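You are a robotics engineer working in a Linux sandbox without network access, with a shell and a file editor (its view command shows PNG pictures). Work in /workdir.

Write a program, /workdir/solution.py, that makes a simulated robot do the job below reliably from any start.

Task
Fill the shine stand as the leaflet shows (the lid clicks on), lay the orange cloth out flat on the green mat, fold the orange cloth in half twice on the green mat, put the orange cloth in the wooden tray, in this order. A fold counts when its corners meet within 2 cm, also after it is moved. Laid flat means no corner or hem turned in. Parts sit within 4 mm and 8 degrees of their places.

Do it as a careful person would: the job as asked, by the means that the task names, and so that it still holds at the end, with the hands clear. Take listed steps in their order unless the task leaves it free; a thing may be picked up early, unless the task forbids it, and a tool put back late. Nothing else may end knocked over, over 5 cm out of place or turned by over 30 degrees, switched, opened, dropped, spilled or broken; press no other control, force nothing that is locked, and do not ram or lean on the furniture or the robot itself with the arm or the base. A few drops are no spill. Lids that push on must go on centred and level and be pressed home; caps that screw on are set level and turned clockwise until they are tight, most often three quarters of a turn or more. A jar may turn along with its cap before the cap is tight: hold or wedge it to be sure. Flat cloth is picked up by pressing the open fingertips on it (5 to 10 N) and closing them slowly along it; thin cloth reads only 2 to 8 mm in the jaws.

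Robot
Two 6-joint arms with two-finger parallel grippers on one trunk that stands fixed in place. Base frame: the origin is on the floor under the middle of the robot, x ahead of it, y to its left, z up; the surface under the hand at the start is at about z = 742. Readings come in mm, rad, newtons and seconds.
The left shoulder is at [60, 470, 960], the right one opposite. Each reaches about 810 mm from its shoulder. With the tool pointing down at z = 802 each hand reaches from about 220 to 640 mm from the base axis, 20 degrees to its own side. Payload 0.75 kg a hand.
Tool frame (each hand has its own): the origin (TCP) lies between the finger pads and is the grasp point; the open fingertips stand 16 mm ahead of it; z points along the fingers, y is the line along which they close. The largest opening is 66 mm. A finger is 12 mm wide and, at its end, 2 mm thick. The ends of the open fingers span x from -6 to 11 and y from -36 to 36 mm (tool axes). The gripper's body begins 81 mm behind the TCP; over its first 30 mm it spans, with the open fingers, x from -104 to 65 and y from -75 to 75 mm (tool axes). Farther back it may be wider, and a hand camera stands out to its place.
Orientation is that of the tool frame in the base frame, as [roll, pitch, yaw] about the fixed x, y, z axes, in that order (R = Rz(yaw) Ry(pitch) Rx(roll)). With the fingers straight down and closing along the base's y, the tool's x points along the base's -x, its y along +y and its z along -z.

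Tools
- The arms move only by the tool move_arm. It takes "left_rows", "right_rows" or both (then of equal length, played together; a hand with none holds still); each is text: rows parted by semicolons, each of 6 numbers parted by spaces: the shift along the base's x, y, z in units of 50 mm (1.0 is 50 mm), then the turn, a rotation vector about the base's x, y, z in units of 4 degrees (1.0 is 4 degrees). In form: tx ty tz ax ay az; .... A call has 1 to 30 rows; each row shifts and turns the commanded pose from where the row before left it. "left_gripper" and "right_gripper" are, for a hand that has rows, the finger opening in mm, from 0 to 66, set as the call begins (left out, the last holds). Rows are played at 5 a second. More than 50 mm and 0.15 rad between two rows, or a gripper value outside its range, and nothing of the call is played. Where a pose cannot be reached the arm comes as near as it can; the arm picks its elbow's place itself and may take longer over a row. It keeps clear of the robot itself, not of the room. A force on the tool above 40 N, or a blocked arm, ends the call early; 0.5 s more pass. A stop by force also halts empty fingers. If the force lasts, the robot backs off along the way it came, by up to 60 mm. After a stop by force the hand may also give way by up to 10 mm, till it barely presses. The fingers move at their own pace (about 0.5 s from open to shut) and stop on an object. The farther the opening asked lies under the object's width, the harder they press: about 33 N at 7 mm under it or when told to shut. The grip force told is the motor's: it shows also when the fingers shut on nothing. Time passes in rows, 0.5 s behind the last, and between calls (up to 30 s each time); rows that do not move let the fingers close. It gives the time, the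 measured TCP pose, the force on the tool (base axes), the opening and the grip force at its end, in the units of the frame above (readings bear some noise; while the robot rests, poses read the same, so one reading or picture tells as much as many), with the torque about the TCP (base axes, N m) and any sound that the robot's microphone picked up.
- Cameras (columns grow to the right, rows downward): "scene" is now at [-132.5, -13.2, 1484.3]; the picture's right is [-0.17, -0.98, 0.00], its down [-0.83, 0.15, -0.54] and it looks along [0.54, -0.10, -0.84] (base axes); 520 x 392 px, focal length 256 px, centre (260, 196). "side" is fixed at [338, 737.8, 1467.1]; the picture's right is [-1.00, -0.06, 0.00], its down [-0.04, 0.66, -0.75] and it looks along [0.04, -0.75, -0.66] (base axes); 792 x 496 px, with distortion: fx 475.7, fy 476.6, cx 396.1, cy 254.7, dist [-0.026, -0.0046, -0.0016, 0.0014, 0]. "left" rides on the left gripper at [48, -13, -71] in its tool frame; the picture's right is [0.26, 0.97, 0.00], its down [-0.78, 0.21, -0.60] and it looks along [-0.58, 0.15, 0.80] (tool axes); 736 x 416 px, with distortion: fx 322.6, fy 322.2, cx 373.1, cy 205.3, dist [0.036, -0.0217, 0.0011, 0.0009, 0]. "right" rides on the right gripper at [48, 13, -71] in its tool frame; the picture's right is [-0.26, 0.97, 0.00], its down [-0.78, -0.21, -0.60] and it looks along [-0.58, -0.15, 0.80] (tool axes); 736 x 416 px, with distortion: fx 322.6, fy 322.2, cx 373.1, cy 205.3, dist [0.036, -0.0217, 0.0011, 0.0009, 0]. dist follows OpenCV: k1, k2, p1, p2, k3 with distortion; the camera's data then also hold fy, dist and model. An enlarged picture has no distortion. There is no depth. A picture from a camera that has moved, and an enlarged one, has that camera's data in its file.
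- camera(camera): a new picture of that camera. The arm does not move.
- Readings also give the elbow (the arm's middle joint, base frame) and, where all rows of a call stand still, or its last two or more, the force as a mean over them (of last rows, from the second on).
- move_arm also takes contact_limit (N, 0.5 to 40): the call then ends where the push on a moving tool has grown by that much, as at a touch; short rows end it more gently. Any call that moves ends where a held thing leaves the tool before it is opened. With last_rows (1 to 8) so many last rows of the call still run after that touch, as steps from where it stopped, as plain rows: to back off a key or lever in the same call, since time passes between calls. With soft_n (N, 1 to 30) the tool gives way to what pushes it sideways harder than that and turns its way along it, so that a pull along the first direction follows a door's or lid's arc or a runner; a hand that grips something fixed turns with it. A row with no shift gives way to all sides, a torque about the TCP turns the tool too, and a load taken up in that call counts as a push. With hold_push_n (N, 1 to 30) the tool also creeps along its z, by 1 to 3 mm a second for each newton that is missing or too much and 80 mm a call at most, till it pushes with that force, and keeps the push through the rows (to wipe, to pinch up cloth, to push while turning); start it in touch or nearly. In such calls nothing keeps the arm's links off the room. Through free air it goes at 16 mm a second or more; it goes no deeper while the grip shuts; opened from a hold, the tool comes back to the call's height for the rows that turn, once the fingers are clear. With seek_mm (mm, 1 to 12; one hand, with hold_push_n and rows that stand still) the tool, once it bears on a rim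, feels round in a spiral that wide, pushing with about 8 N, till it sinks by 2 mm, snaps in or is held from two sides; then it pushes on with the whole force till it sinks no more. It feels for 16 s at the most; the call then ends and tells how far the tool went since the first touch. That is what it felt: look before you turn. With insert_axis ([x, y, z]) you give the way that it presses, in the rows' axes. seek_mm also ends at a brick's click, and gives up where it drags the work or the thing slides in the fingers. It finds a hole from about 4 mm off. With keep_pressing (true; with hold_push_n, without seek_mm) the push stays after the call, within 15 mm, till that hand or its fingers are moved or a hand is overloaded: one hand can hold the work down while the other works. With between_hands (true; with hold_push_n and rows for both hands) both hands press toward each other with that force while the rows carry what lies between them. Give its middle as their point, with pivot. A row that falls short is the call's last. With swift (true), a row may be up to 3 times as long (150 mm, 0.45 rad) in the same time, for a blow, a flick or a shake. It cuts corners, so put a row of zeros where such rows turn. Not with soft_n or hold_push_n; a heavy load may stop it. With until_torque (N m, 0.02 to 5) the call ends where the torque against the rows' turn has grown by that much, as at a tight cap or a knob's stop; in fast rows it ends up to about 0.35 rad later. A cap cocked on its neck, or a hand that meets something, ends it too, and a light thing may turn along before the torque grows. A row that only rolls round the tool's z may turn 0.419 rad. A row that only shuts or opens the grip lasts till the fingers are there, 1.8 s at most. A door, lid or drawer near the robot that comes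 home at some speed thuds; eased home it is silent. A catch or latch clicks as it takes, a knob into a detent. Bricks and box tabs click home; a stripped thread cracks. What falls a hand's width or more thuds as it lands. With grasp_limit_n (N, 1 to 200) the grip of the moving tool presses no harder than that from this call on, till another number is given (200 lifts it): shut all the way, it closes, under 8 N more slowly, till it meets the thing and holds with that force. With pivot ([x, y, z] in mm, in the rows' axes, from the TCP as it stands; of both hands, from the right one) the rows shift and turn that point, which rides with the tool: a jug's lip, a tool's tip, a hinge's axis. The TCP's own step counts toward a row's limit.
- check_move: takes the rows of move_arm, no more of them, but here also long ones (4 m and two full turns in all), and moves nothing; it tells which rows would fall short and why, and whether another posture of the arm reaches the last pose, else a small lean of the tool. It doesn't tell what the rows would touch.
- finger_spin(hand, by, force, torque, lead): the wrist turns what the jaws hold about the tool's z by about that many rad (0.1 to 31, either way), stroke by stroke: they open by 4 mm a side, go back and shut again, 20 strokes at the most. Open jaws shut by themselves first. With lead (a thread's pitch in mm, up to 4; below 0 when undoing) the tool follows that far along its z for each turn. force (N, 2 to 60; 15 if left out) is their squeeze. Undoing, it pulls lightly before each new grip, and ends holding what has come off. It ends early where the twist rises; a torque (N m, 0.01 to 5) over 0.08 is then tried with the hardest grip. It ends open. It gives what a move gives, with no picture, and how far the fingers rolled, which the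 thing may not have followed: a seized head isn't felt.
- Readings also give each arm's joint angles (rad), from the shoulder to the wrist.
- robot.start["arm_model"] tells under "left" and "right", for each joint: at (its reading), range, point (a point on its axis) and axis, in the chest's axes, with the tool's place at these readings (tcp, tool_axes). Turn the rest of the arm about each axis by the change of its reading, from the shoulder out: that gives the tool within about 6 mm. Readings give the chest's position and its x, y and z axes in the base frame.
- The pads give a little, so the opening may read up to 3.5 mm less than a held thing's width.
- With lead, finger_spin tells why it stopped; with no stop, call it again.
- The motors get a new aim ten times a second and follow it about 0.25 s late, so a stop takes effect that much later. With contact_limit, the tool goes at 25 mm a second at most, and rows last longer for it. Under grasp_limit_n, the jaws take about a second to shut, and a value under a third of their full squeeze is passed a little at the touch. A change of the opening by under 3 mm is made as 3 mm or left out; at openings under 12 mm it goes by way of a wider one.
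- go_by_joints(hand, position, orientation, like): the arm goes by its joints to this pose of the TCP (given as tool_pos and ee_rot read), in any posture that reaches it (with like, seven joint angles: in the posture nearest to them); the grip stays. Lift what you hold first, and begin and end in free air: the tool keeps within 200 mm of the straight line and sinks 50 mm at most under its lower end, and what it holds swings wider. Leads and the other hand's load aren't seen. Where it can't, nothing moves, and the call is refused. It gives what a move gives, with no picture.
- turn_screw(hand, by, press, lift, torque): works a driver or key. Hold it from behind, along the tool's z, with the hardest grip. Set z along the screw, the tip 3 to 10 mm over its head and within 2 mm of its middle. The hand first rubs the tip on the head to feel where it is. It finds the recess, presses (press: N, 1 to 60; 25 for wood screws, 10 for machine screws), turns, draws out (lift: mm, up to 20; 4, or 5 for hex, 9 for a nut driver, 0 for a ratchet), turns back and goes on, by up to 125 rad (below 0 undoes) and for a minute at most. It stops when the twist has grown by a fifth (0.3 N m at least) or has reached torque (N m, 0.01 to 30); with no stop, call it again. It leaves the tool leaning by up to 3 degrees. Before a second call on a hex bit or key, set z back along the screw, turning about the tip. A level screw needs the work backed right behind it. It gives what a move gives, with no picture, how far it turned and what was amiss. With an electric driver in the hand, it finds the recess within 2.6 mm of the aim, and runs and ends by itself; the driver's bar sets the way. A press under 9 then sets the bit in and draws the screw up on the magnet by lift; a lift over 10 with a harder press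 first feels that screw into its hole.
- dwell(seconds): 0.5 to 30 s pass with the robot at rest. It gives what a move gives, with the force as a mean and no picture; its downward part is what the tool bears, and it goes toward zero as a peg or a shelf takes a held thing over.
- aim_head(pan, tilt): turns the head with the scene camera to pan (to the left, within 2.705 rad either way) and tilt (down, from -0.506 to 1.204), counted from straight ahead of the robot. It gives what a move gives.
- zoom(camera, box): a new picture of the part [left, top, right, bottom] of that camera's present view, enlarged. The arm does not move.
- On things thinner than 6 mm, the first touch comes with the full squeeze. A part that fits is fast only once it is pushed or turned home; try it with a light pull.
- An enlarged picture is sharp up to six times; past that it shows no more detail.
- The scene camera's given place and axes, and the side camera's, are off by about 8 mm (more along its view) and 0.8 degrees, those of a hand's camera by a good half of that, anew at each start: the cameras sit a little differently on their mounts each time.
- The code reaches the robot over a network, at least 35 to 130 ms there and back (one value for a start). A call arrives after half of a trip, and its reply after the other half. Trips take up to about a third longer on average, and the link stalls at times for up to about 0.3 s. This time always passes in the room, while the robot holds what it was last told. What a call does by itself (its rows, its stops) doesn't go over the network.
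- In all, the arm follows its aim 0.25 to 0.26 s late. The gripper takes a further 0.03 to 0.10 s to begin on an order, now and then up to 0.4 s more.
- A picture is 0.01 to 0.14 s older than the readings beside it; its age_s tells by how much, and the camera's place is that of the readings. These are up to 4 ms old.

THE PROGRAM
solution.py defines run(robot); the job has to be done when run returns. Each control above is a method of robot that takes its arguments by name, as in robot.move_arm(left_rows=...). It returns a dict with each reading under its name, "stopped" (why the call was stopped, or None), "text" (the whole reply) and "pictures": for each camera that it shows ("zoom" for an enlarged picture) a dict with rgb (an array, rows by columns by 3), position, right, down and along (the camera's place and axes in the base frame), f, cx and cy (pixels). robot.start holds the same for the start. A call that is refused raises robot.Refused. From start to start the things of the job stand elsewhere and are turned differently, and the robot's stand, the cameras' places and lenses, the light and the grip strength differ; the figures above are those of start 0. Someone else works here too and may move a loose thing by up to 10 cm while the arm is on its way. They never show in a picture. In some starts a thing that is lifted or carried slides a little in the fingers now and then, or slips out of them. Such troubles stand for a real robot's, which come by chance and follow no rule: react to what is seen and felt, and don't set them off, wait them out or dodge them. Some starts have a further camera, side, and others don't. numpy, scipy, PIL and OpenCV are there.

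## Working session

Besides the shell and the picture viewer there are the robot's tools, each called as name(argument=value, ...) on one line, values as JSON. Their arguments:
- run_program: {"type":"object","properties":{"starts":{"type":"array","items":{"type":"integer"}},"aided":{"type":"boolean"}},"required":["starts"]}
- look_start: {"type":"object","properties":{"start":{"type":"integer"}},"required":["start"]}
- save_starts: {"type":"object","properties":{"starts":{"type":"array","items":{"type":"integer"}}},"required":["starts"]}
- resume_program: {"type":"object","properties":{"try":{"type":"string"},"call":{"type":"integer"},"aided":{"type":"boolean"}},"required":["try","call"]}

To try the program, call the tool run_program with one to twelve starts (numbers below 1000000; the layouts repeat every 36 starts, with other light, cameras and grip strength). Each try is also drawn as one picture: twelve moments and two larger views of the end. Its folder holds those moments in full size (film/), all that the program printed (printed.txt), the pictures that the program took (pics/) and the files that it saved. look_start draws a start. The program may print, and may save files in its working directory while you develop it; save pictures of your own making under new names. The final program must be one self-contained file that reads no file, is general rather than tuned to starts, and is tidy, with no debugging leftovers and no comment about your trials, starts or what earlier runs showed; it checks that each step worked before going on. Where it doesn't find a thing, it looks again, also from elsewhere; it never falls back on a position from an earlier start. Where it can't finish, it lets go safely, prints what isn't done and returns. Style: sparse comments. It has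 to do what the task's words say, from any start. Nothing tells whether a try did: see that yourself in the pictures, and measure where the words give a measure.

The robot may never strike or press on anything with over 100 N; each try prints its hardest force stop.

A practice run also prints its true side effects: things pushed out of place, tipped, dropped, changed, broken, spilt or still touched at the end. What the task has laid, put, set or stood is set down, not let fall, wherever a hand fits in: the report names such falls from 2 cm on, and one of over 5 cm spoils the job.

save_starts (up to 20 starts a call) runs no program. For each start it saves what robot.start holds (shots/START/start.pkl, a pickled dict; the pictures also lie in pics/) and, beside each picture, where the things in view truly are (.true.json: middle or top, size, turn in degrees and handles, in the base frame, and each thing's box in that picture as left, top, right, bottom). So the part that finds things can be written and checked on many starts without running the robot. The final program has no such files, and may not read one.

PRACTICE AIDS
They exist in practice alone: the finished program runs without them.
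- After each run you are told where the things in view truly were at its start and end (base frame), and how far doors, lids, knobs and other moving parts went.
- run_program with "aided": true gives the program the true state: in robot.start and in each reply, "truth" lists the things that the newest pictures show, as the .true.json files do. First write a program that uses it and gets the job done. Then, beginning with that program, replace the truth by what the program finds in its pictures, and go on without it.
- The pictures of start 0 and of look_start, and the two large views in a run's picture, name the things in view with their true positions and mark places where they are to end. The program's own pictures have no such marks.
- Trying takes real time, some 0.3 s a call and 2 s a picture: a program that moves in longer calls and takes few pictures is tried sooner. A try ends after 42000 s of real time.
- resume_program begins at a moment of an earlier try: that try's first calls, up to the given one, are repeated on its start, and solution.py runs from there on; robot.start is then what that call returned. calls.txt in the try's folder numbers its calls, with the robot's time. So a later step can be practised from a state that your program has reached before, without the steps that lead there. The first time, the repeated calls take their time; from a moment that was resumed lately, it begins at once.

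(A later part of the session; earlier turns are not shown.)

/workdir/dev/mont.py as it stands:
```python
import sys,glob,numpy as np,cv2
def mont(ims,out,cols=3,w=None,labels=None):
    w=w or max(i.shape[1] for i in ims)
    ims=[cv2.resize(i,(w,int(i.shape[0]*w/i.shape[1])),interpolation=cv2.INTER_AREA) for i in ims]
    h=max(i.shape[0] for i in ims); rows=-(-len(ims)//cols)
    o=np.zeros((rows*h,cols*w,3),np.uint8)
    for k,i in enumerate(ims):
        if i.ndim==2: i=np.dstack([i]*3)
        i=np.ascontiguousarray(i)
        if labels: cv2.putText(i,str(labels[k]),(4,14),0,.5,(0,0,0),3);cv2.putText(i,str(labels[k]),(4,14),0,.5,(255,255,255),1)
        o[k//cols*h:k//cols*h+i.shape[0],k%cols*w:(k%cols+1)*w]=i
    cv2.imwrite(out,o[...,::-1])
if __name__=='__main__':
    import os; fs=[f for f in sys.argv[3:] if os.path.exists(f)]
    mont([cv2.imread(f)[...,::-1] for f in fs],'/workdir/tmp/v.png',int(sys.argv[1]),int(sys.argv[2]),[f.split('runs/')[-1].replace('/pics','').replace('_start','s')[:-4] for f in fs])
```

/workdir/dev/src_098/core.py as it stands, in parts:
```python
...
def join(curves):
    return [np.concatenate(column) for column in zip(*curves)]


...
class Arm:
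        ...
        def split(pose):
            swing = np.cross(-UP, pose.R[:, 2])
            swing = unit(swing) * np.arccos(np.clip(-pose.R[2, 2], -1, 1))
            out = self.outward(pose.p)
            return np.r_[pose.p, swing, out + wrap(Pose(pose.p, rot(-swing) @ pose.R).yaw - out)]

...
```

```bash
cd /workdir && cut -c1-190 runs/101_start444/log.txt | head -48; ls runs/101_start444/pics | grep png | tr '\n' ' '
```

```text
left 7 7 [0.09, 0.14, 0.11, 0.17, 0.19, 0.14, 0.12] [-0.0, -0.0, -0.8, -0.5, 0.0, -0.1, -1.7, -1.1, -0.1, -0.6, 0.3, 1.1, 0.7, 0.1, -1.2] 63 0.38
right 7 7 [0.31, 0.16, 0.05, 0.18, 0.07, 0.12, 0.26] [-0.1, 0.2, -0.4, 0.6, 0.7, -0.5, 0.4, -1.6, 0.5, -0.5, -0.5, -1.2, 1.6, 0.2, -0.0] 62 0.21
    dauber 0.66
stand 0.83 [ 25.5 325.2  -2. ] [ 25.6 325.1  -2. ] 0.02
    wax tin 1.0    tin lid 0.96    brush 0.99    bottle 1.0    dauber 0.68
plan wax tin [15. 12. 11.  0.  8.]
lean 0
  near 1.0 [ 0.5 -0.9 -0.4] TRUE -0.9 0.8 -0.1 t0
  shut 43 l -0.4 0.2 -0.7 F0 -1 4 o51.0
  in hand 1.0 [-0.1  0.   0.2] [ 0.  -0.6 -0. ] TRUE -0.6 0.4 0.4 t1
  down 4.3 51 l 0.5 0.4 -1.2 F-1 1 1 o51.0
  down 0.1 52 l 0.3 0.1 0.3 F-6 3 4 o51.0
  placed 1.0 [-0.4  0.3 -0.1] [-0.4 -0.1 -0. ] TRUE -1.2 0.8 -0.5 t0
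    tin lid 0.96    brush 0.99    bottle 1.0    dauber 0.65
plan tin lid [ 3.  4.  5.  0. 16.]
lean 0
  near 0.69 [ 1.1 -1.6 -1.3] TRUE -0.8 2.0 1.3 t0
  shut 65 l 0.6 -1.3 1.6 F-2 1 4 o52.9
  in hand 0.77 [-0.5  0.2  0.3] [-0.7 -0.6  0.1] TRUE -1.3 0.4 0.6 t0
  down 5.1 73 l 0.5 0.5 1.6 F1 -1 2 o52.9
  down 2.7 74 l 0.7 0.5 2.1 F0 1 4 o52.9
  stir 75 l 3.8 -1.3 6.4 F9 -6 -2 o52.9
  down 3.5 76 l 1.8 0.1 5.0 F1 0 -3 o52.9
  stir 77 l 3.1 -1.1 6.4 F9 -6 -2 o52.7
  down 3.9 78 l 1.8 0.1 5.4 F-1 0 -1 o52.7
  stir 79 l 3.0 -1.1 5.6 F8 -4 -2 o52.7
  down 4.1 80 l 2.8 -1.0 5.6 F2 -1 0 o52.7
  stir 81 l 2.7 -0.6 5.2 F9 -4 -3 o52.7
  down 5.4 82 l 2.3 -0.4 6.9 F-2 0 1 o52.7
  in hand 0.79 [-0.5  0.  -0.3] [-0.5 -5.1  0. ] TRUE -1.6 0.1 1.3 t4
  down 6.9 90 l -1.0 1.1 3.4 F-6 3 8 o52.7
  stir 91 l 2.4 -2.0 6.6 F7 -5 0 o52.7
  down 8.1 92 l 2.2 -1.1 5.8 F-3 0 -2 o52.7
  stir 93 l 2.3 -1.7 5.4 F8 -4 -1 o52.7
  down 9.0 94 l 2.3 -1.2 6.7 F-5 2 1 o52.7
  stir 95 l 1.0 -1.9 4.3 F7 -6 -1 o52.7
  down 6.2 96 l 1.2 -1.6 4.2 F-6 3 5 o52.7
  stir 97 l 3.2 -1.3 5.2 F8 -5 -2 o52.7
  down 6.8 98 l 2.8 -0.8 6.6 F-2 0 1 o52.7
  in hand 0.78 [ 0.3 -0.1 -0.7] [-0.7 -3.9  0. ] TRUE -1.9 -0.2 1.2 t3
  down 6.8 105 l 1.5 -0.2 3.3 F2 -1 5 o52.7
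  stir 106 l 2.7 -0.9 4.1 F8 -6 -2 o52.7
  down 3.9 107 l 2.2 -0.8 4.1 F-3 1 1 o52.7
  stir 108 l 2.3 -1.0 5.2 F9 -5 -2 o52.7
  down 5.7 109 l 1.7 -0.1 7.2 F-2 1 -2 o52.7
  stir 110 l 2.6 -1.6 7.8 F8 -5 0 o52.7
  down 8.5 111 l 1.2 -0.6 6.2 F-2 0 -1 o52.7
  stir 112 l 1.3 -2.6 5.0 F8 -5 -1 o52.7
000_left.png 000_right.png 000_scene.png 000_side.png 006_scene.png 007_zoom.png 009_left.png 010_right.png 013_left.png 014_right.png 016_left.png 017_right.png 020_left.png 021_right.png 023_left.png 024_right.png 027_left.png 028_right.png 030_left.png 031_right.png 034_side.png 035_zoom.png 036_zoom.png 038_left.png 041_left.png 043_zoom.png 046_left.png 054_left.png 055_zoom.png 066_left.png 069_zoom.png 070_zoom.png 073_left.png 082_left.png 083_zoom.png 100_zoom.png 102_left.png 103_zoom.png 119_zoom.png 121_left.png 122_zoom.png 136_zoom.png 138_left.png 139_zoom.png 156_zoom.png 159_left.png 160_zoom.png 175_zoom.png 177_left.png 178_zoom.png 195_left.png 197_zoom.png 200_left.png 208_left.png 209_zoom.png 222_zoom.png 224_left.png 225_zoom.png 242_left.png 245_zoom.png 246_zoom.png 248_left.png 257_left.png 258_zoom.png 267_left.png 269_zoom.png 270_zoom.png 273_left.png 281_left.png 282_zoom.png 292_left.png 294_zoom.png 295_zoom.png 296_zoom.png 298_left.png 301_left.png 305_left.png 308_left.png 
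```

```bash
cd /workdir && cat src/things.py src/clear.py
```

```text
from core import *
from calib import *

# ---------------------------------------------------------------- rigid things

# Weights on the logarithms of red, green and blue that tell a piece from what is round it.
DARK, LIGHT, BLUE, YELLOW, RED = np.array([[-0.2, -0.3, -0.3], [0, 0.2, 0.7], [-0.6, 0, 0.6], [0.4, 0.3, -0.7],
                                           [0.8, -1.1, 0.3]])
ANY_EDGE = np.zeros(3)


def lathe(*rings, at=(0, 0)):
    """Points on circles, each given as (radius, height)."""
    return np.concatenate([circle(at_height(at, z), radius, 48)[0] for radius, z in rings])


def slab(half_x, half_y, low, high, rounding=0.0, at=(0, 0)):
    ball = lathe(*[(np.cos(a), np.sin(a)) for a in np.linspace(-1.5, 1.5, 9)])[::3] if rounding else np.zeros((1, 3))
    corners = [(at[0] + x * (half_x - rounding), at[1] + y * (half_y - rounding), z)
               for x in (-1, 1) for y in (-1, 1) for z in (low + rounding, high - rounding)]
    return np.concatenate([corner + rounding * ball for corner in corners])


def log_colours(rgb):
    return np.log(blur(rgb, 0.7) + 8)


def silhouette(view, pose, pieces):
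    """Points, pixels, outward normals and tints along the outlines of convex pieces, the top one first."""
    found, hulls = [], []
    for points, tint in pieces:
        pixels = view.project(pose.apply(points)).astype(np.float32)
        ring = cv2.convexHull(pixels, clockwise=True, returnPoints=False)[:, 0]
        ring = np.r_[ring, ring[0]]
        run = np.r_[0, np.cumsum(norm(np.diff(points[ring], axis=0)))]
        stops = np.linspace(0, run[-1], int(np.clip(run[-1] / 3, 16, 90)), endpoint=False) + 0.1
        spots, ahead = (np.stack([np.interp(stops + shift, run, column) for column in points[ring].T], -1)
                        for shift in (0, 0.2))
        at, normals = view.across(pose.apply(spots), (ahead - spots) @ pose.R.T)
        keep = view.inside(at, 3) & (sample(view.hidden, at[None])[0] == 0)
        for hull in hulls:
            keep &= [cv2.pointPolygonTest(hull, (float(x), float(y)), True) < -1 for x, y in at]
        hulls.append(pixels[ring])
        found.append((spots[keep], at[keep], normals[keep], np.tile(tint, (keep.sum(), 1))))
    return join(found)


def match_edges(view, colours, pose, pieces, reach):
    """Finds the pieces' outlines within reach mm; also tells how many points were sought."""
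    points, pixels, normals, tints = silhouette(view, pose, pieces)
    if len(points) == 0:
        return (points, pixels, normals), 0
    span = np.ceil(max(reach * view.scale(pose.apply(points)).mean(), 2))
    offsets = np.arange(-span, span + 0.1, 0.5)
    changes = -np.gradient(profiles(colours, pixels, normals, offsets, (-1, 0, 1)), axis=1)
    unsigned = 0.55 * np.minimum(norm(changes), 0.1 + 0.1 * norm(changes))
    slopes = np.where(tints.any(1)[:, None], (changes * tints[:, None]).sum(2), unsigned)
    shift, height = peaks(slopes * (1 - 0.5 * (offsets / span) ** 2), offsets)
    keep = height > 0.018
    return (points[keep], (pixels + shift[:, None] * normals)[keep], normals[keep]), len(points)


def fit_pose(views, pieces, pose, spread, reaches=(6, 3, 1.5, 0.8), pivot=(0, 0, 0)):
    """The pose that fits the pictures best, and the share of the outline that is seen there.

    spread tells how far the pose may shift along, and turn about, its own axes at pivot."""
    colours = [log_colours(view.rgb) for view in views]
    free = np.diag(np.array(spread, float))[np.flatnonzero(spread)]
    x, support = np.zeros(len(free)), 0.0

    def place(x):
        return pose @ Pose(pivot).moved(x @ free) @ Pose(pivot).inverse()

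    def errors(x):
        moved = place(x)
        return np.concatenate([misfit(view, moved.apply(points), pixels, normals)
                               for view, (points, pixels, normals) in zip(views, matches)])

    for reach in reaches:
        matches, sought = zip(*[match_edges(*pair, place(x), pieces, reach) for pair in zip(views, colours)])
        if len(errors(x)) < 14:
            return pose, 0.0
        slack = max(0.5, reach * views[0].scale(pose.apply(pivot)) / 4)
        x = solve(lambda x: np.r_[errors(x), x * 0.5], x, np.full(len(x), 0.1), loss="cauchy", f_scale=slack).x
        support = (np.abs(errors(x)) < 2 * slack).sum() / max(sum(sought), 30)
    return place(x), support


def level_grid(centre, half, z):
    return np.stack(np.mgrid[-half[0]:half[0]:2.0, -half[1]:half[1]:2.0, 0:1], -1)[:, :, 0] + at_height(centre, z)


def shades(view):
    """Red over green, green over blue and brightness, each against the table's wood."""
    logs = log_colours(view.rgb)
    image = np.dstack([logs[..., :2] - logs[..., 1:], logs[..., 1]])
    wood = (np.abs(image[..., :2] - [0.16, 0.4]) < [0.14, 0.2]).all(2) & (view.hidden == 0)
    return image - np.float32(np.median(image[wood], 0) if wood.mean() > 0.05 else [0.15, 0.35, 4.9])


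class Patch:
    """A level cut through a thing, and its shade with the leeway of that."""

    def __init__(self, z, half, radius, shade, leeway):
        self.z, self.half, self.radius, self.shade, self.leeway = z, half, radius, shade, leeway

    def scores(self, view, image, grid, yaws):
        pixels = view.project(grid + self.z * UP)
        like = np.exp(-0.5 * norm((image - self.shade) / self.leeway) ** 2) * (view.hidden == 0)
        plan = sample(like, pixels) * view.inside(pixels)
        size = int(norm(self.half) + self.radius + 10) // 2
        window = 2.0 * np.stack(np.mgrid[-size:size + 1, -size:size + 1], -1)
        scores = []
        for yaw in yaws:
            distance = box_distance(window @ rot_z(yaw)[:2, :2], self.half, self.radius)
            inside, border = distance < 0, (distance > 3) & (distance < 10)
            scores.append(cv2.filter2D(plan, -1, inside / inside.sum() - 0.7 * border / border.sum()))
        return np.maximum(scores, 0)


class Kind:
    """What a thing looks like; its own frame lies in the middle of its foot."""

    def __init__(self, name, half, radius, height, pieces, patches, period=0, enough=0.55):
        self.name, self.half, self.radius, self.height = name, np.array(half, float), radius, height
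        self.pieces, self.patches, self.period, self.enough = pieces, patches, np.radians(period), enough

    def refine(self, views, pose):
        reaches = (24, 12, 6, 3, 1.5, 0.8)[0 if self.half.min() > 100 else 2:]
        return fit_pose(views, self.pieces, pose, [6, 6, 0, 0, 0, 0.08 if self.period else 0], reaches)

    def search(self, view, centre, half, foot=TABLE_Z):
        """The likeliest pose of the thing, standing within half of centre, and its support."""
        grid = level_grid(centre, half, foot)
        yaws = np.radians(np.arange(0, 180, 6)) if self.period else [0.0]
        image = shades(view)
        scores = np.prod([patch.scores(view, image, grid, yaws) for patch in self.patches], 0)
        scores **= 1 / len(self.patches)
        top = scores.max(0)
        cells = np.argwhere((top == ndimage.maximum_filter(top, 11)) & (top > max(0.15, 0.5 * top.max())))
        fits = [self.refine([view], Pose(grid[i, j], rot_z(yaws[scores[:, i, j].argmax()] + turn)))
                for i, j in sorted(cells, key=lambda cell: -top[tuple(cell)])[:4]
                for turn in np.arange(0, max(self.period - 0.1, 0.1), np.pi / 2)]
        return max(fits, key=lambda fit: fit[1], default=(None, 0.0))


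TIN = Kind("wax tin", (0, 0), 26, 29,
           [(lathe((23.05, 29)), DARK)],
           [Patch(29, (0, 0), 22, (0.07, -0.18, -0.8), (0.08, 0.07, 0.35))], enough=0.62)
LID = Kind("tin lid", (0, 0), 27, 10,
           [(lathe((18.5, 10)), BLUE), (lathe((21.3, 10)), YELLOW), (lathe((27, 9), (27, 5)), BLUE)],
           [Patch(9, (0, 0), 26, (-0.56, -0.92, -0.6), (0.2, 0.2, 0.35))])
BRUSH = Kind("brush", (52, 14), 3, 30,
             [(slab(54.7, 16.75, 12.5, 30.2, 4), RED)],
             [Patch(24, (51, 13), 3, (0.56, -0.18, -0.65), (0.2, 0.14, 0.5))], period=180)
BOTTLE = Kind("bottle", (0, 0), 16, 70,
              [(lathe((9.6, 69.7), (9.6, 56.3)), DARK), (lathe((9.6, 56.3), (16, 48.3), (16, 31)), LIGHT),
               (lathe((16, 31), (16, 22.5)), DARK), (lathe((16, 22.5), (16, 0)), BLUE)],
              [Patch(64, (0, 0), 10, (-0.14, -0.32, -1.1), (0.1, 0.12, 0.6)),
               Patch(28, (0, 0), 13, (-0.13, -0.27, 0.3), (0.08, 0.1, 0.35))])
DAUBER = Kind("dauber", (0, 0), 13, 106,
              [(lathe((12.8, 104.3), (11, 88.3)), DARK), (lathe((11.4, 88.3), (11.4, 80)), YELLOW),
               (lathe((5.5, 80), (5.5, 2), (4, 0)), YELLOW)],
              [Patch(98, (0, 0), 13, (-0.02, -0.22, -0.9), (0.08, 0.09, 0.55)),
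               Patch(12, (18, 18), 1, (-0.33, -0.42, -0.5), (0.12, 0.12, 0.5))], enough=0.48)

STAND_TOP, BUSH_TOP = 18.0, 38.0
TIN_POCKET, BOTTLE_POCKET, SLOT, BUSH = (-24.4, 50.1), (-24.4, -45.0), (35.6, 25.0), (35.5, -66.3)
STAND = Kind("shine stand", (65, 90), 0, STAND_TOP,
             [(lathe((5.6, BUSH_TOP), at=BUSH), DARK), (lathe((12, BUSH_TOP), (12, STAND_TOP), at=BUSH), YELLOW),
              (lathe((26.9, STAND_TOP), at=TIN_POCKET), DARK), (lathe((16.8, STAND_TOP), at=BOTTLE_POCKET), DARK),
              (slab(15.1, 52.1, STAND_TOP, STAND_TOP, at=SLOT), DARK)]
             + [(lathe((3.6, STAND_TOP), (2.5, STAND_TOP + 1), at=(56.3 * x, 81.2 * y)), BLUE)
                for x in (-1, 1) for y in (-1, 1)] + [(slab(65, 90, 0, STAND_TOP), YELLOW)],
             [Patch(14, (65, 90), 0, (0.12, 0.16, 0), (0.06, 0.08, 0.5))], period=360)
TRAY = Kind("wooden tray", (128, 114), 0, 26,
            [(slab(127, 113, 0, 25.5, 2), 0.5 * DARK + RED)],
            [Patch(16, (128, 114), 0, (0.2, 0, -0.6), (0.1, 0.12, 0.45))], period=180)


def find_plate(view, centre, half):
    """The blue plate of the next job, as a pose and half sides; None if it is not in view."""
    grid = level_grid(centre, half, TABLE_Z + 6)
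    pixels = view.project(grid)
    blue = (norm((sample(shades(view), pixels)[..., :2] - [-0.45, -0.66])) < 0.17) & view.inside(pixels)
    blue = cv2.morphologyEx(blue.astype(np.uint8), cv2.MORPH_OPEN, disc(2))
    if blue.sum() < 1500:
        return None
    middle, size, angle = cv2.minAreaRect(grid[largest_blob(blue) > 0][:, :2].astype(np.float32))
    return Pose(at_height(middle, TABLE_Z), rot_z(np.radians(angle))), np.array(size) / 2
from core import *

# ---------------------------------------------------------------- clearance

class Solid:
    """An upright box with rounded upright edges, from the table to top; a cylinder if half is zero."""

    def __init__(self, pose, half, radius, top):
        self.pose, self.half, self.radius, self.top = pose, np.array(half, float), radius, top

    def distance(self, points):
        side = box_distance(self.pose.local(points), self.half, self.radius)
        above = points[:, 2] - self.top
        return np.where((side > 0) & (above > 0), np.hypot(side, above), np.maximum(side, above))


def post(point, radius, top):
    return Solid(Pose(point), (0, 0), radius, top)


def block(low, high, pitch=14.0):
    axes = [np.linspace(a, b, int(np.ceil(abs(b - a) / pitch)) + 1) for a, b in zip(low, high)]
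    return np.stack(np.meshgrid(*axes), -1).reshape(-1, 3)


HAND_BODY = [block((-38, -76, -112), (32, 76, -78)), block((-110, -24, -160), (-38, 24, -81)),
             block((30, -30, -90), (64, 30, -56)), block((-40, -38, -230), (36, 38, -112), 24)]


def hand_pieces(opening):
    """The hand as convex clouds of points in the tool's frame."""
    finger = np.concatenate([block((-5 - 0.32 * back, opening / 2, 16 - back),
                                   (10 + 0.28 * back, opening / 2 + min(2.5 + 0.57 * back, 42), 16 - back), 7)
                             for back in (0, 4, 9, 16, 25, 36, 49, 64, 80)])
    return [finger, finger * [1, -1, 1]] + HAND_BODY


def hand_points(opening):
    return np.concatenate(hand_pieces(opening))


def hide_arm(view, arm):
    """Marks what the arm covers in a picture from the head."""
    shoulder, elbow, wrist = (block(point - 35, point + 35, 70) + arm.calibration[12:]
                              for point in arm.chain(arm.joints + arm.calibration[:6])[1][1:4])
    links = [np.r_[shoulder, elbow], np.r_[elbow, wrist]]
    for points in links + [arm.pose.apply(piece) for piece in hand_pieces(arm.opening)]:
        cv2.fillConvexPoly(view.hidden, cv2.convexHull(np.int32(np.clip(view.project(points), -9999, 9999))), 1)


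def clearance(pose, solids, points):
    points = pose.apply(points)
    return min([solid.distance(points).min() for solid in solids], default=999.0)
```

```bash
cd /workdir && p=runs/101_start444/pics; python3 dev/mont.py 4 440 $p/070_zoom.png $p/100_zoom.png $p/160_zoom.png $p/175_zoom.png $p/197_zoom.png $p/295_zoom.png $p/298_left.png $p/305_left.png
```

```text
(no output)
```

View /workdir/tmp/v.png

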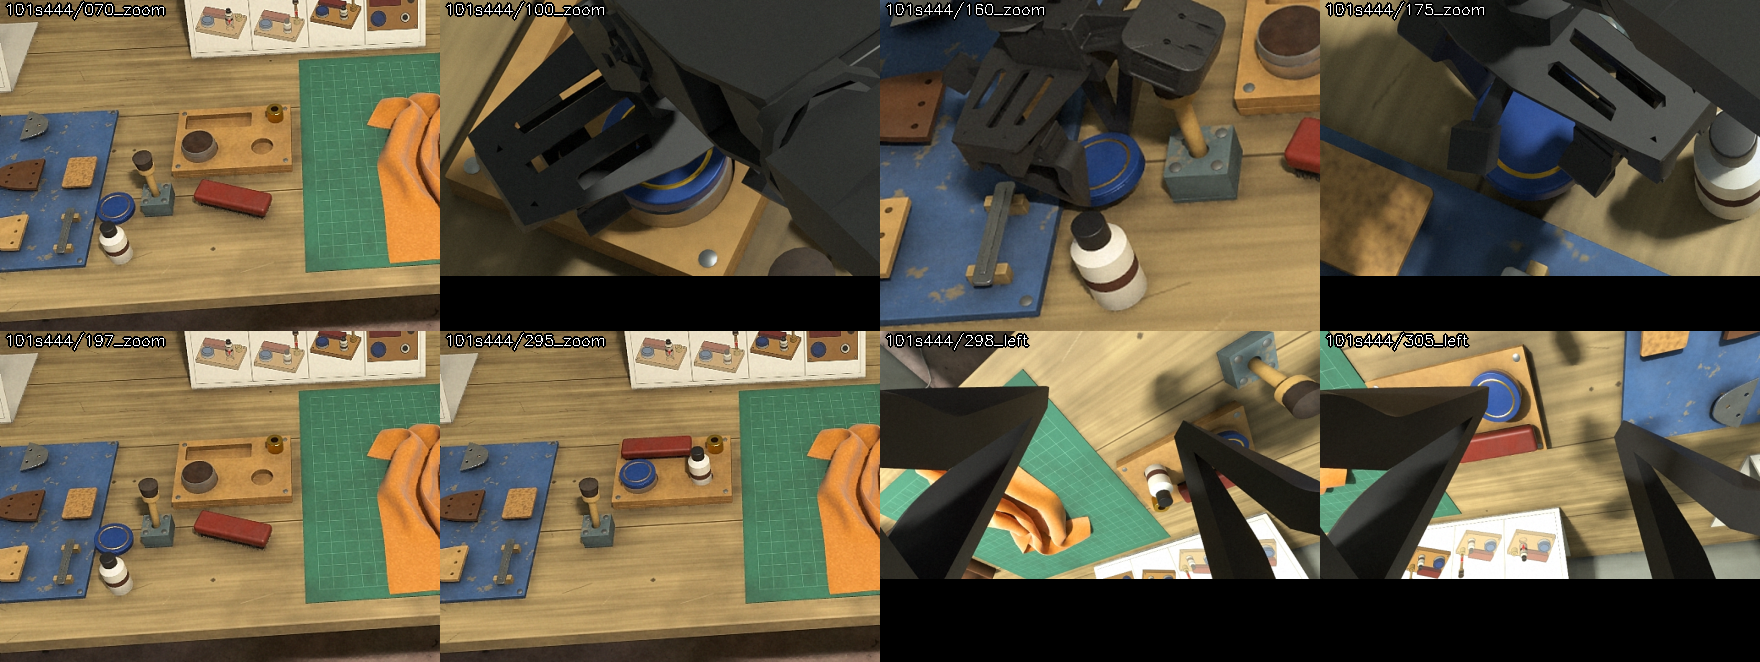

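```bash
cd /workdir && cat > tmp/c.py <<'E'
import glob,re,collections
tot=collections.Counter(); bad=collections.Counter(); out=collections.defaultdict(list)
for f in sorted(glob.glob('runs/*_start*/log.txt')):
    n=int(f.split('/')[1][:3])
    if n<80: continue
    part=None; seq=[]
    def flush():
        if seq and part:
            tot[part]+=1
            if 's' in seq: bad[part]+=1; out[part].append((f.split('/')[1],' '.join(seq)))
    for l in open(f):
        if l.startswith('plan '): flush(); seq=[]; part=l[5:l.index('[')].strip()
        elif l.startswith('  in hand'): seq.append('|')
        elif l.startswith('  down'): seq.append(l.split()[1])
        elif l.startswith('  stir'): seq.append('s')
    flush()
for p in tot:
    print('==',p,tot[p],bad[p])
    for o in out[p]: print('  ',o[0],o[1][:150])
E
python3 tmp/c.py
```

```text
== wax tin 96 12
   080_start85 | 9.2 s 0.4
   081_start89 | 8.0 s 0.1
   084_start181 | 8.9 s 1.4
   084_start196 | 8.8 s 0.5
   088_start216 | 9.4 s 0.4
   094_start267 | 8.8 s 2.0
   094_start288 | 9.2 s 0.3
   100_start32 | 5.1 2.6 2.6 s 2.9 s 5.0 s 2.8 s 4.5 | 9.7 s 2.7 s 4.0 s 2.9 s 4.9 | 4.5 2.5 s 3.5 s 4.9 s 2.7 s 3.7 | 7.8 s 2.3
   101_start248 | 8.9 s 0.3
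   101_start356 | 9.0 s 0.7
   101_start516 | 9.9 s 0.6
   101_start624 | 8.9 s 0.5
== tin lid 97 32
   080_start78 | 6.6 s 2.2
   080_start79 | 3.4 3.1 s 4.5 s 2.2
   080_start84 | 6.5 s 0.8
   080_start85 | 6.8 s 6.6 s 2.1
   081_start115 | 5.1 3.1 s 2.3
   081_start74 | 5.6 s 0.3
   081_start76 | 5.7 s 1.2
   081_start89 | 6.3 s 6.9 s 4.0 s 1.2
   084_start183 | 5.0 3.2 s 2.7 s 2.6 s 1.6
   084_start192 | 6.2 s 2.6 s 2.8 s 1.8
   088_start218 | 6.6 s 5.5 s 2.2
   094_start330 | 6.1 s 2.4
   094_start371 | 4.0 3.7 s 0.6
   095_start152 | 4.4 3.5 s 2.2
   095_start296 | 6.4 s 1.4
   095_start300 | 5.9 s 2.2
   095_start43 | 8.5 s 4.0 2.5
   095_start44 | 6.8 s 1.1
   100_start12 | 5.4 4.0 s 5.1 s 4.4 s 6.0 s 3.2 | 7.6 s 10.8 s 7.2 s 1.6
   100_start120 | 5.1 3.6 s 4.5 s 3.7 s 5.0 s 2.5
   100_start140 | 6.4 s 2.9 s 2.6 s 2.5
   100_start156 | 6.1 s 7.1 s 7.1 s 7.0 s 7.7 | 7.2 s 7.6 s 7.3 s 7.7 s 7.5 | 7.2 s 7.8 s 7.7 s 7.8 s 8.4 | 7.2 s 11.1 s 6.8 s 1.6
   100_start192 | 6.7 s 0.6
   100_start48 | 6.7 s 2.0
   100_start84 | 6.9 s 1.2
   101_start356 | 6.6 s 6.0 s 3.0 s 2.3
   101_start392 | 7.0 s 2.6 s 2.7 s 1.2
   101_start428 | 6.7 s 2.6 s 3.0 s 3.9 s 3.0 | 2.5 0.2
   101_start444 | 5.1 2.7 s 3.5 s 3.9 s 4.1 s 5.4 | 6.9 s 8.1 s 9.0 s 6.2 s 6.8 | 6.8 s 3.9 s 5.7 s 8.5 s 7.8 | 5.2 4.8 s 6.4 s 3.7 s 5.0 s 4.1 | 11.8 s 11.8 s 12.2 s
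   101_start444 | 7.8 s 5.0 s 5.5 s 5.7 s 4.7 | 5.6 s 2.3
   101_start480 | 5.6 s 3.0 s 2.8 s 1.4
   101_start516 | 4.8 3.9 s 3.9 s 1.6
== brush 97 42
   080_start72 | 10.4 s 0.7
   080_start80 | 9.8 s -0.1
   080_start85 | 9.5 s -0.5
   080_start86 | 7.3 6.8 s 0.7
   080_start88 | 8.8 s 1.0
   081_start120 | 10.1 s 0.9
   081_start121 | 6.4 4.5 s 3.5 s 3.1 s 4.0 s -0.2
   081_start156 | 9.6 s 7.9 s 5.5 s 7.5 s 7.9 | 8.5 s -0.3
   081_start74 | 8.4 s 2.6 s 0.9
   081_start76 | 9.5 s 4.5 s 4.3 s 3.0 s 0.8
   084_start181 | 10.1 s 1.7
   084_start182 | 8.1 s -0.2
   084_start183 | 9.9 s 2.4
   084_start185 | 10.6 s 0.7
   084_start188 | 10.0 s 0.1
   084_start192 | 5.5 5.4 s 9.7 s 4.6 s 5.2 s 6.4 | 5.4 2.4
   084_start194 | 9.9 s 5.9 s 3.5 s 3.1 s 2.8 | 6.4 2.9 0.8
   084_start195 | 10.3 s 0.4
   084_start228 | 8.8 s 6.3 s 8.2 s 5.9 s 10.4 | 9.2 s 0.9
   088_start216 | 5.8 5.7 s -0.5
   088_start217 | 8.9 s 2.4
   088_start219 | 10.6 s 10.2 s 1.0
   088_start220 | 10.8 s 1.0
   088_start224 | 9.8 s 9.6 s -0.3
   088_start226 | 10.0 s 6.5 s 4.1 s 4.3 s 5.2 | 6.5 2.9 1.0
   088_start227 | 8.4 s 3.1 s 1.1
   094_start267 | 10.6 s 0.7
   094_start330 | 9.9 s 0.0
   095_start152 | 9.9 s 9.7 s -0.0
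   095_start260 | 7.0 4.5 3.7 s 6.0 s 3.8 s 3.8 s 4.3 | 7.1 5.0 s 1.7
   095_start296 | 10.0 s 3.7 s 5.9 s 3.4 s 3.7 | 5.2 2.3
   095_start332 | 10.0 s 15.5 s 3.1 -0.1
   095_start336 | 10.9 s 1.4
   095_start372 | 9.8 s -0.2
   100_start120 | 9.8 s 0.3
   100_start192 | 9.8 s -0.3
   100_start32 | 8.7 s 2.1
   100_start68 | 9.8 s 0.9
   101_start248 | 7.0 4.6 s 3.2 s 3.7 s 2.9 s 2.5
   101_start356 | 6.8 4.3 s 10.5 s 4.2 s 12.0 s 5.5 | 9.2 s 7.4 s 5.0 s 4.7 s 9.8 | 11.5 s 12.1 s 8.8 s 13.1 s 11.4 | 8.8 s 12.2 s 8.3 s 6.8 s 10.8 | -0.3
   101_start480 | 9.2 s -0.5
   101_start552 | 9.2 s 1.5
== bottle 96 2
   094_start361 | 6.3 6.1 s 6.3 s 6.2 s 6.2 s 6.3 | 6.1 1.6
   095_start152 | 9.3 s -0.2
== dauber 96 17
   080_start73 | 29.0 s 28.9 s 28.5 s 27.7 s 27.3 | 30.9 s 30.9 s 30.5 s 30.0 s 29.3 | 29.2 s 28.9 s 28.8 s 28.6 s 27.9 | 28.9 s 29.0 s 28.2 s 28.2 s 28.0 | 19.9 16.
   080_start77 | 27.5 s 1.3
   080_start88 | 28.7 s 28.7 s 29.8 s 28.2 s 5.0 | 24.6 19.3 0.1
   081_start115 | 29.6 s -0.3
   081_start120 | 29.6 s 31.8 s 30.5 s 29.7 s 28.7 | 29.8 s 30.9 s 30.4 s 30.5 s 30.1 | 30.3 s 33.6 s 34.2 s 29.4 s -0.5
   084_start187 | 29.4 s 29.5 s 29.2 s 29.0 s 28.7 | 22.0 -0.3
   088_start224 | 29.6 s 30.4 s 29.6 s 28.9 s 28.7 | 26.7 23.3 20.3 0.5
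   094_start254 | 28.6 s 28.5 s -1.7
   094_start267 | 29.7 s 29.3 s -0.9
   095_start336 | 26.7 24.1 21.7 s 0.1
   100_start104 | 29.6 s 36.6 s 29.1 s 31.4 s 28.8 | 25.6 19.6 -0.1
   100_start140 | 26.8 24.2 22.1 s 0.0
   100_start32 | 30.1 s 31.5 s 32.1 s 30.4 s 6.4 | 16.2 9.4 s 9.1 s 8.3 s 8.3 s 7.9 | 20.5 6.8 s 6.4 s 5.8 s 5.4 s 5.6 | 24.6 19.7 1.5
   100_start68 | 30.4 s 33.0 s 30.6 s -0.0
   101_start356 | 30.0 s 38.3 s 23.7 15.4 -0.2
   101_start392 | 27.6 s 0.3
   101_start552 | 29.7 s 30.8 s 29.8 s 29.1 s 29.6 | 19.6 -0.1
```

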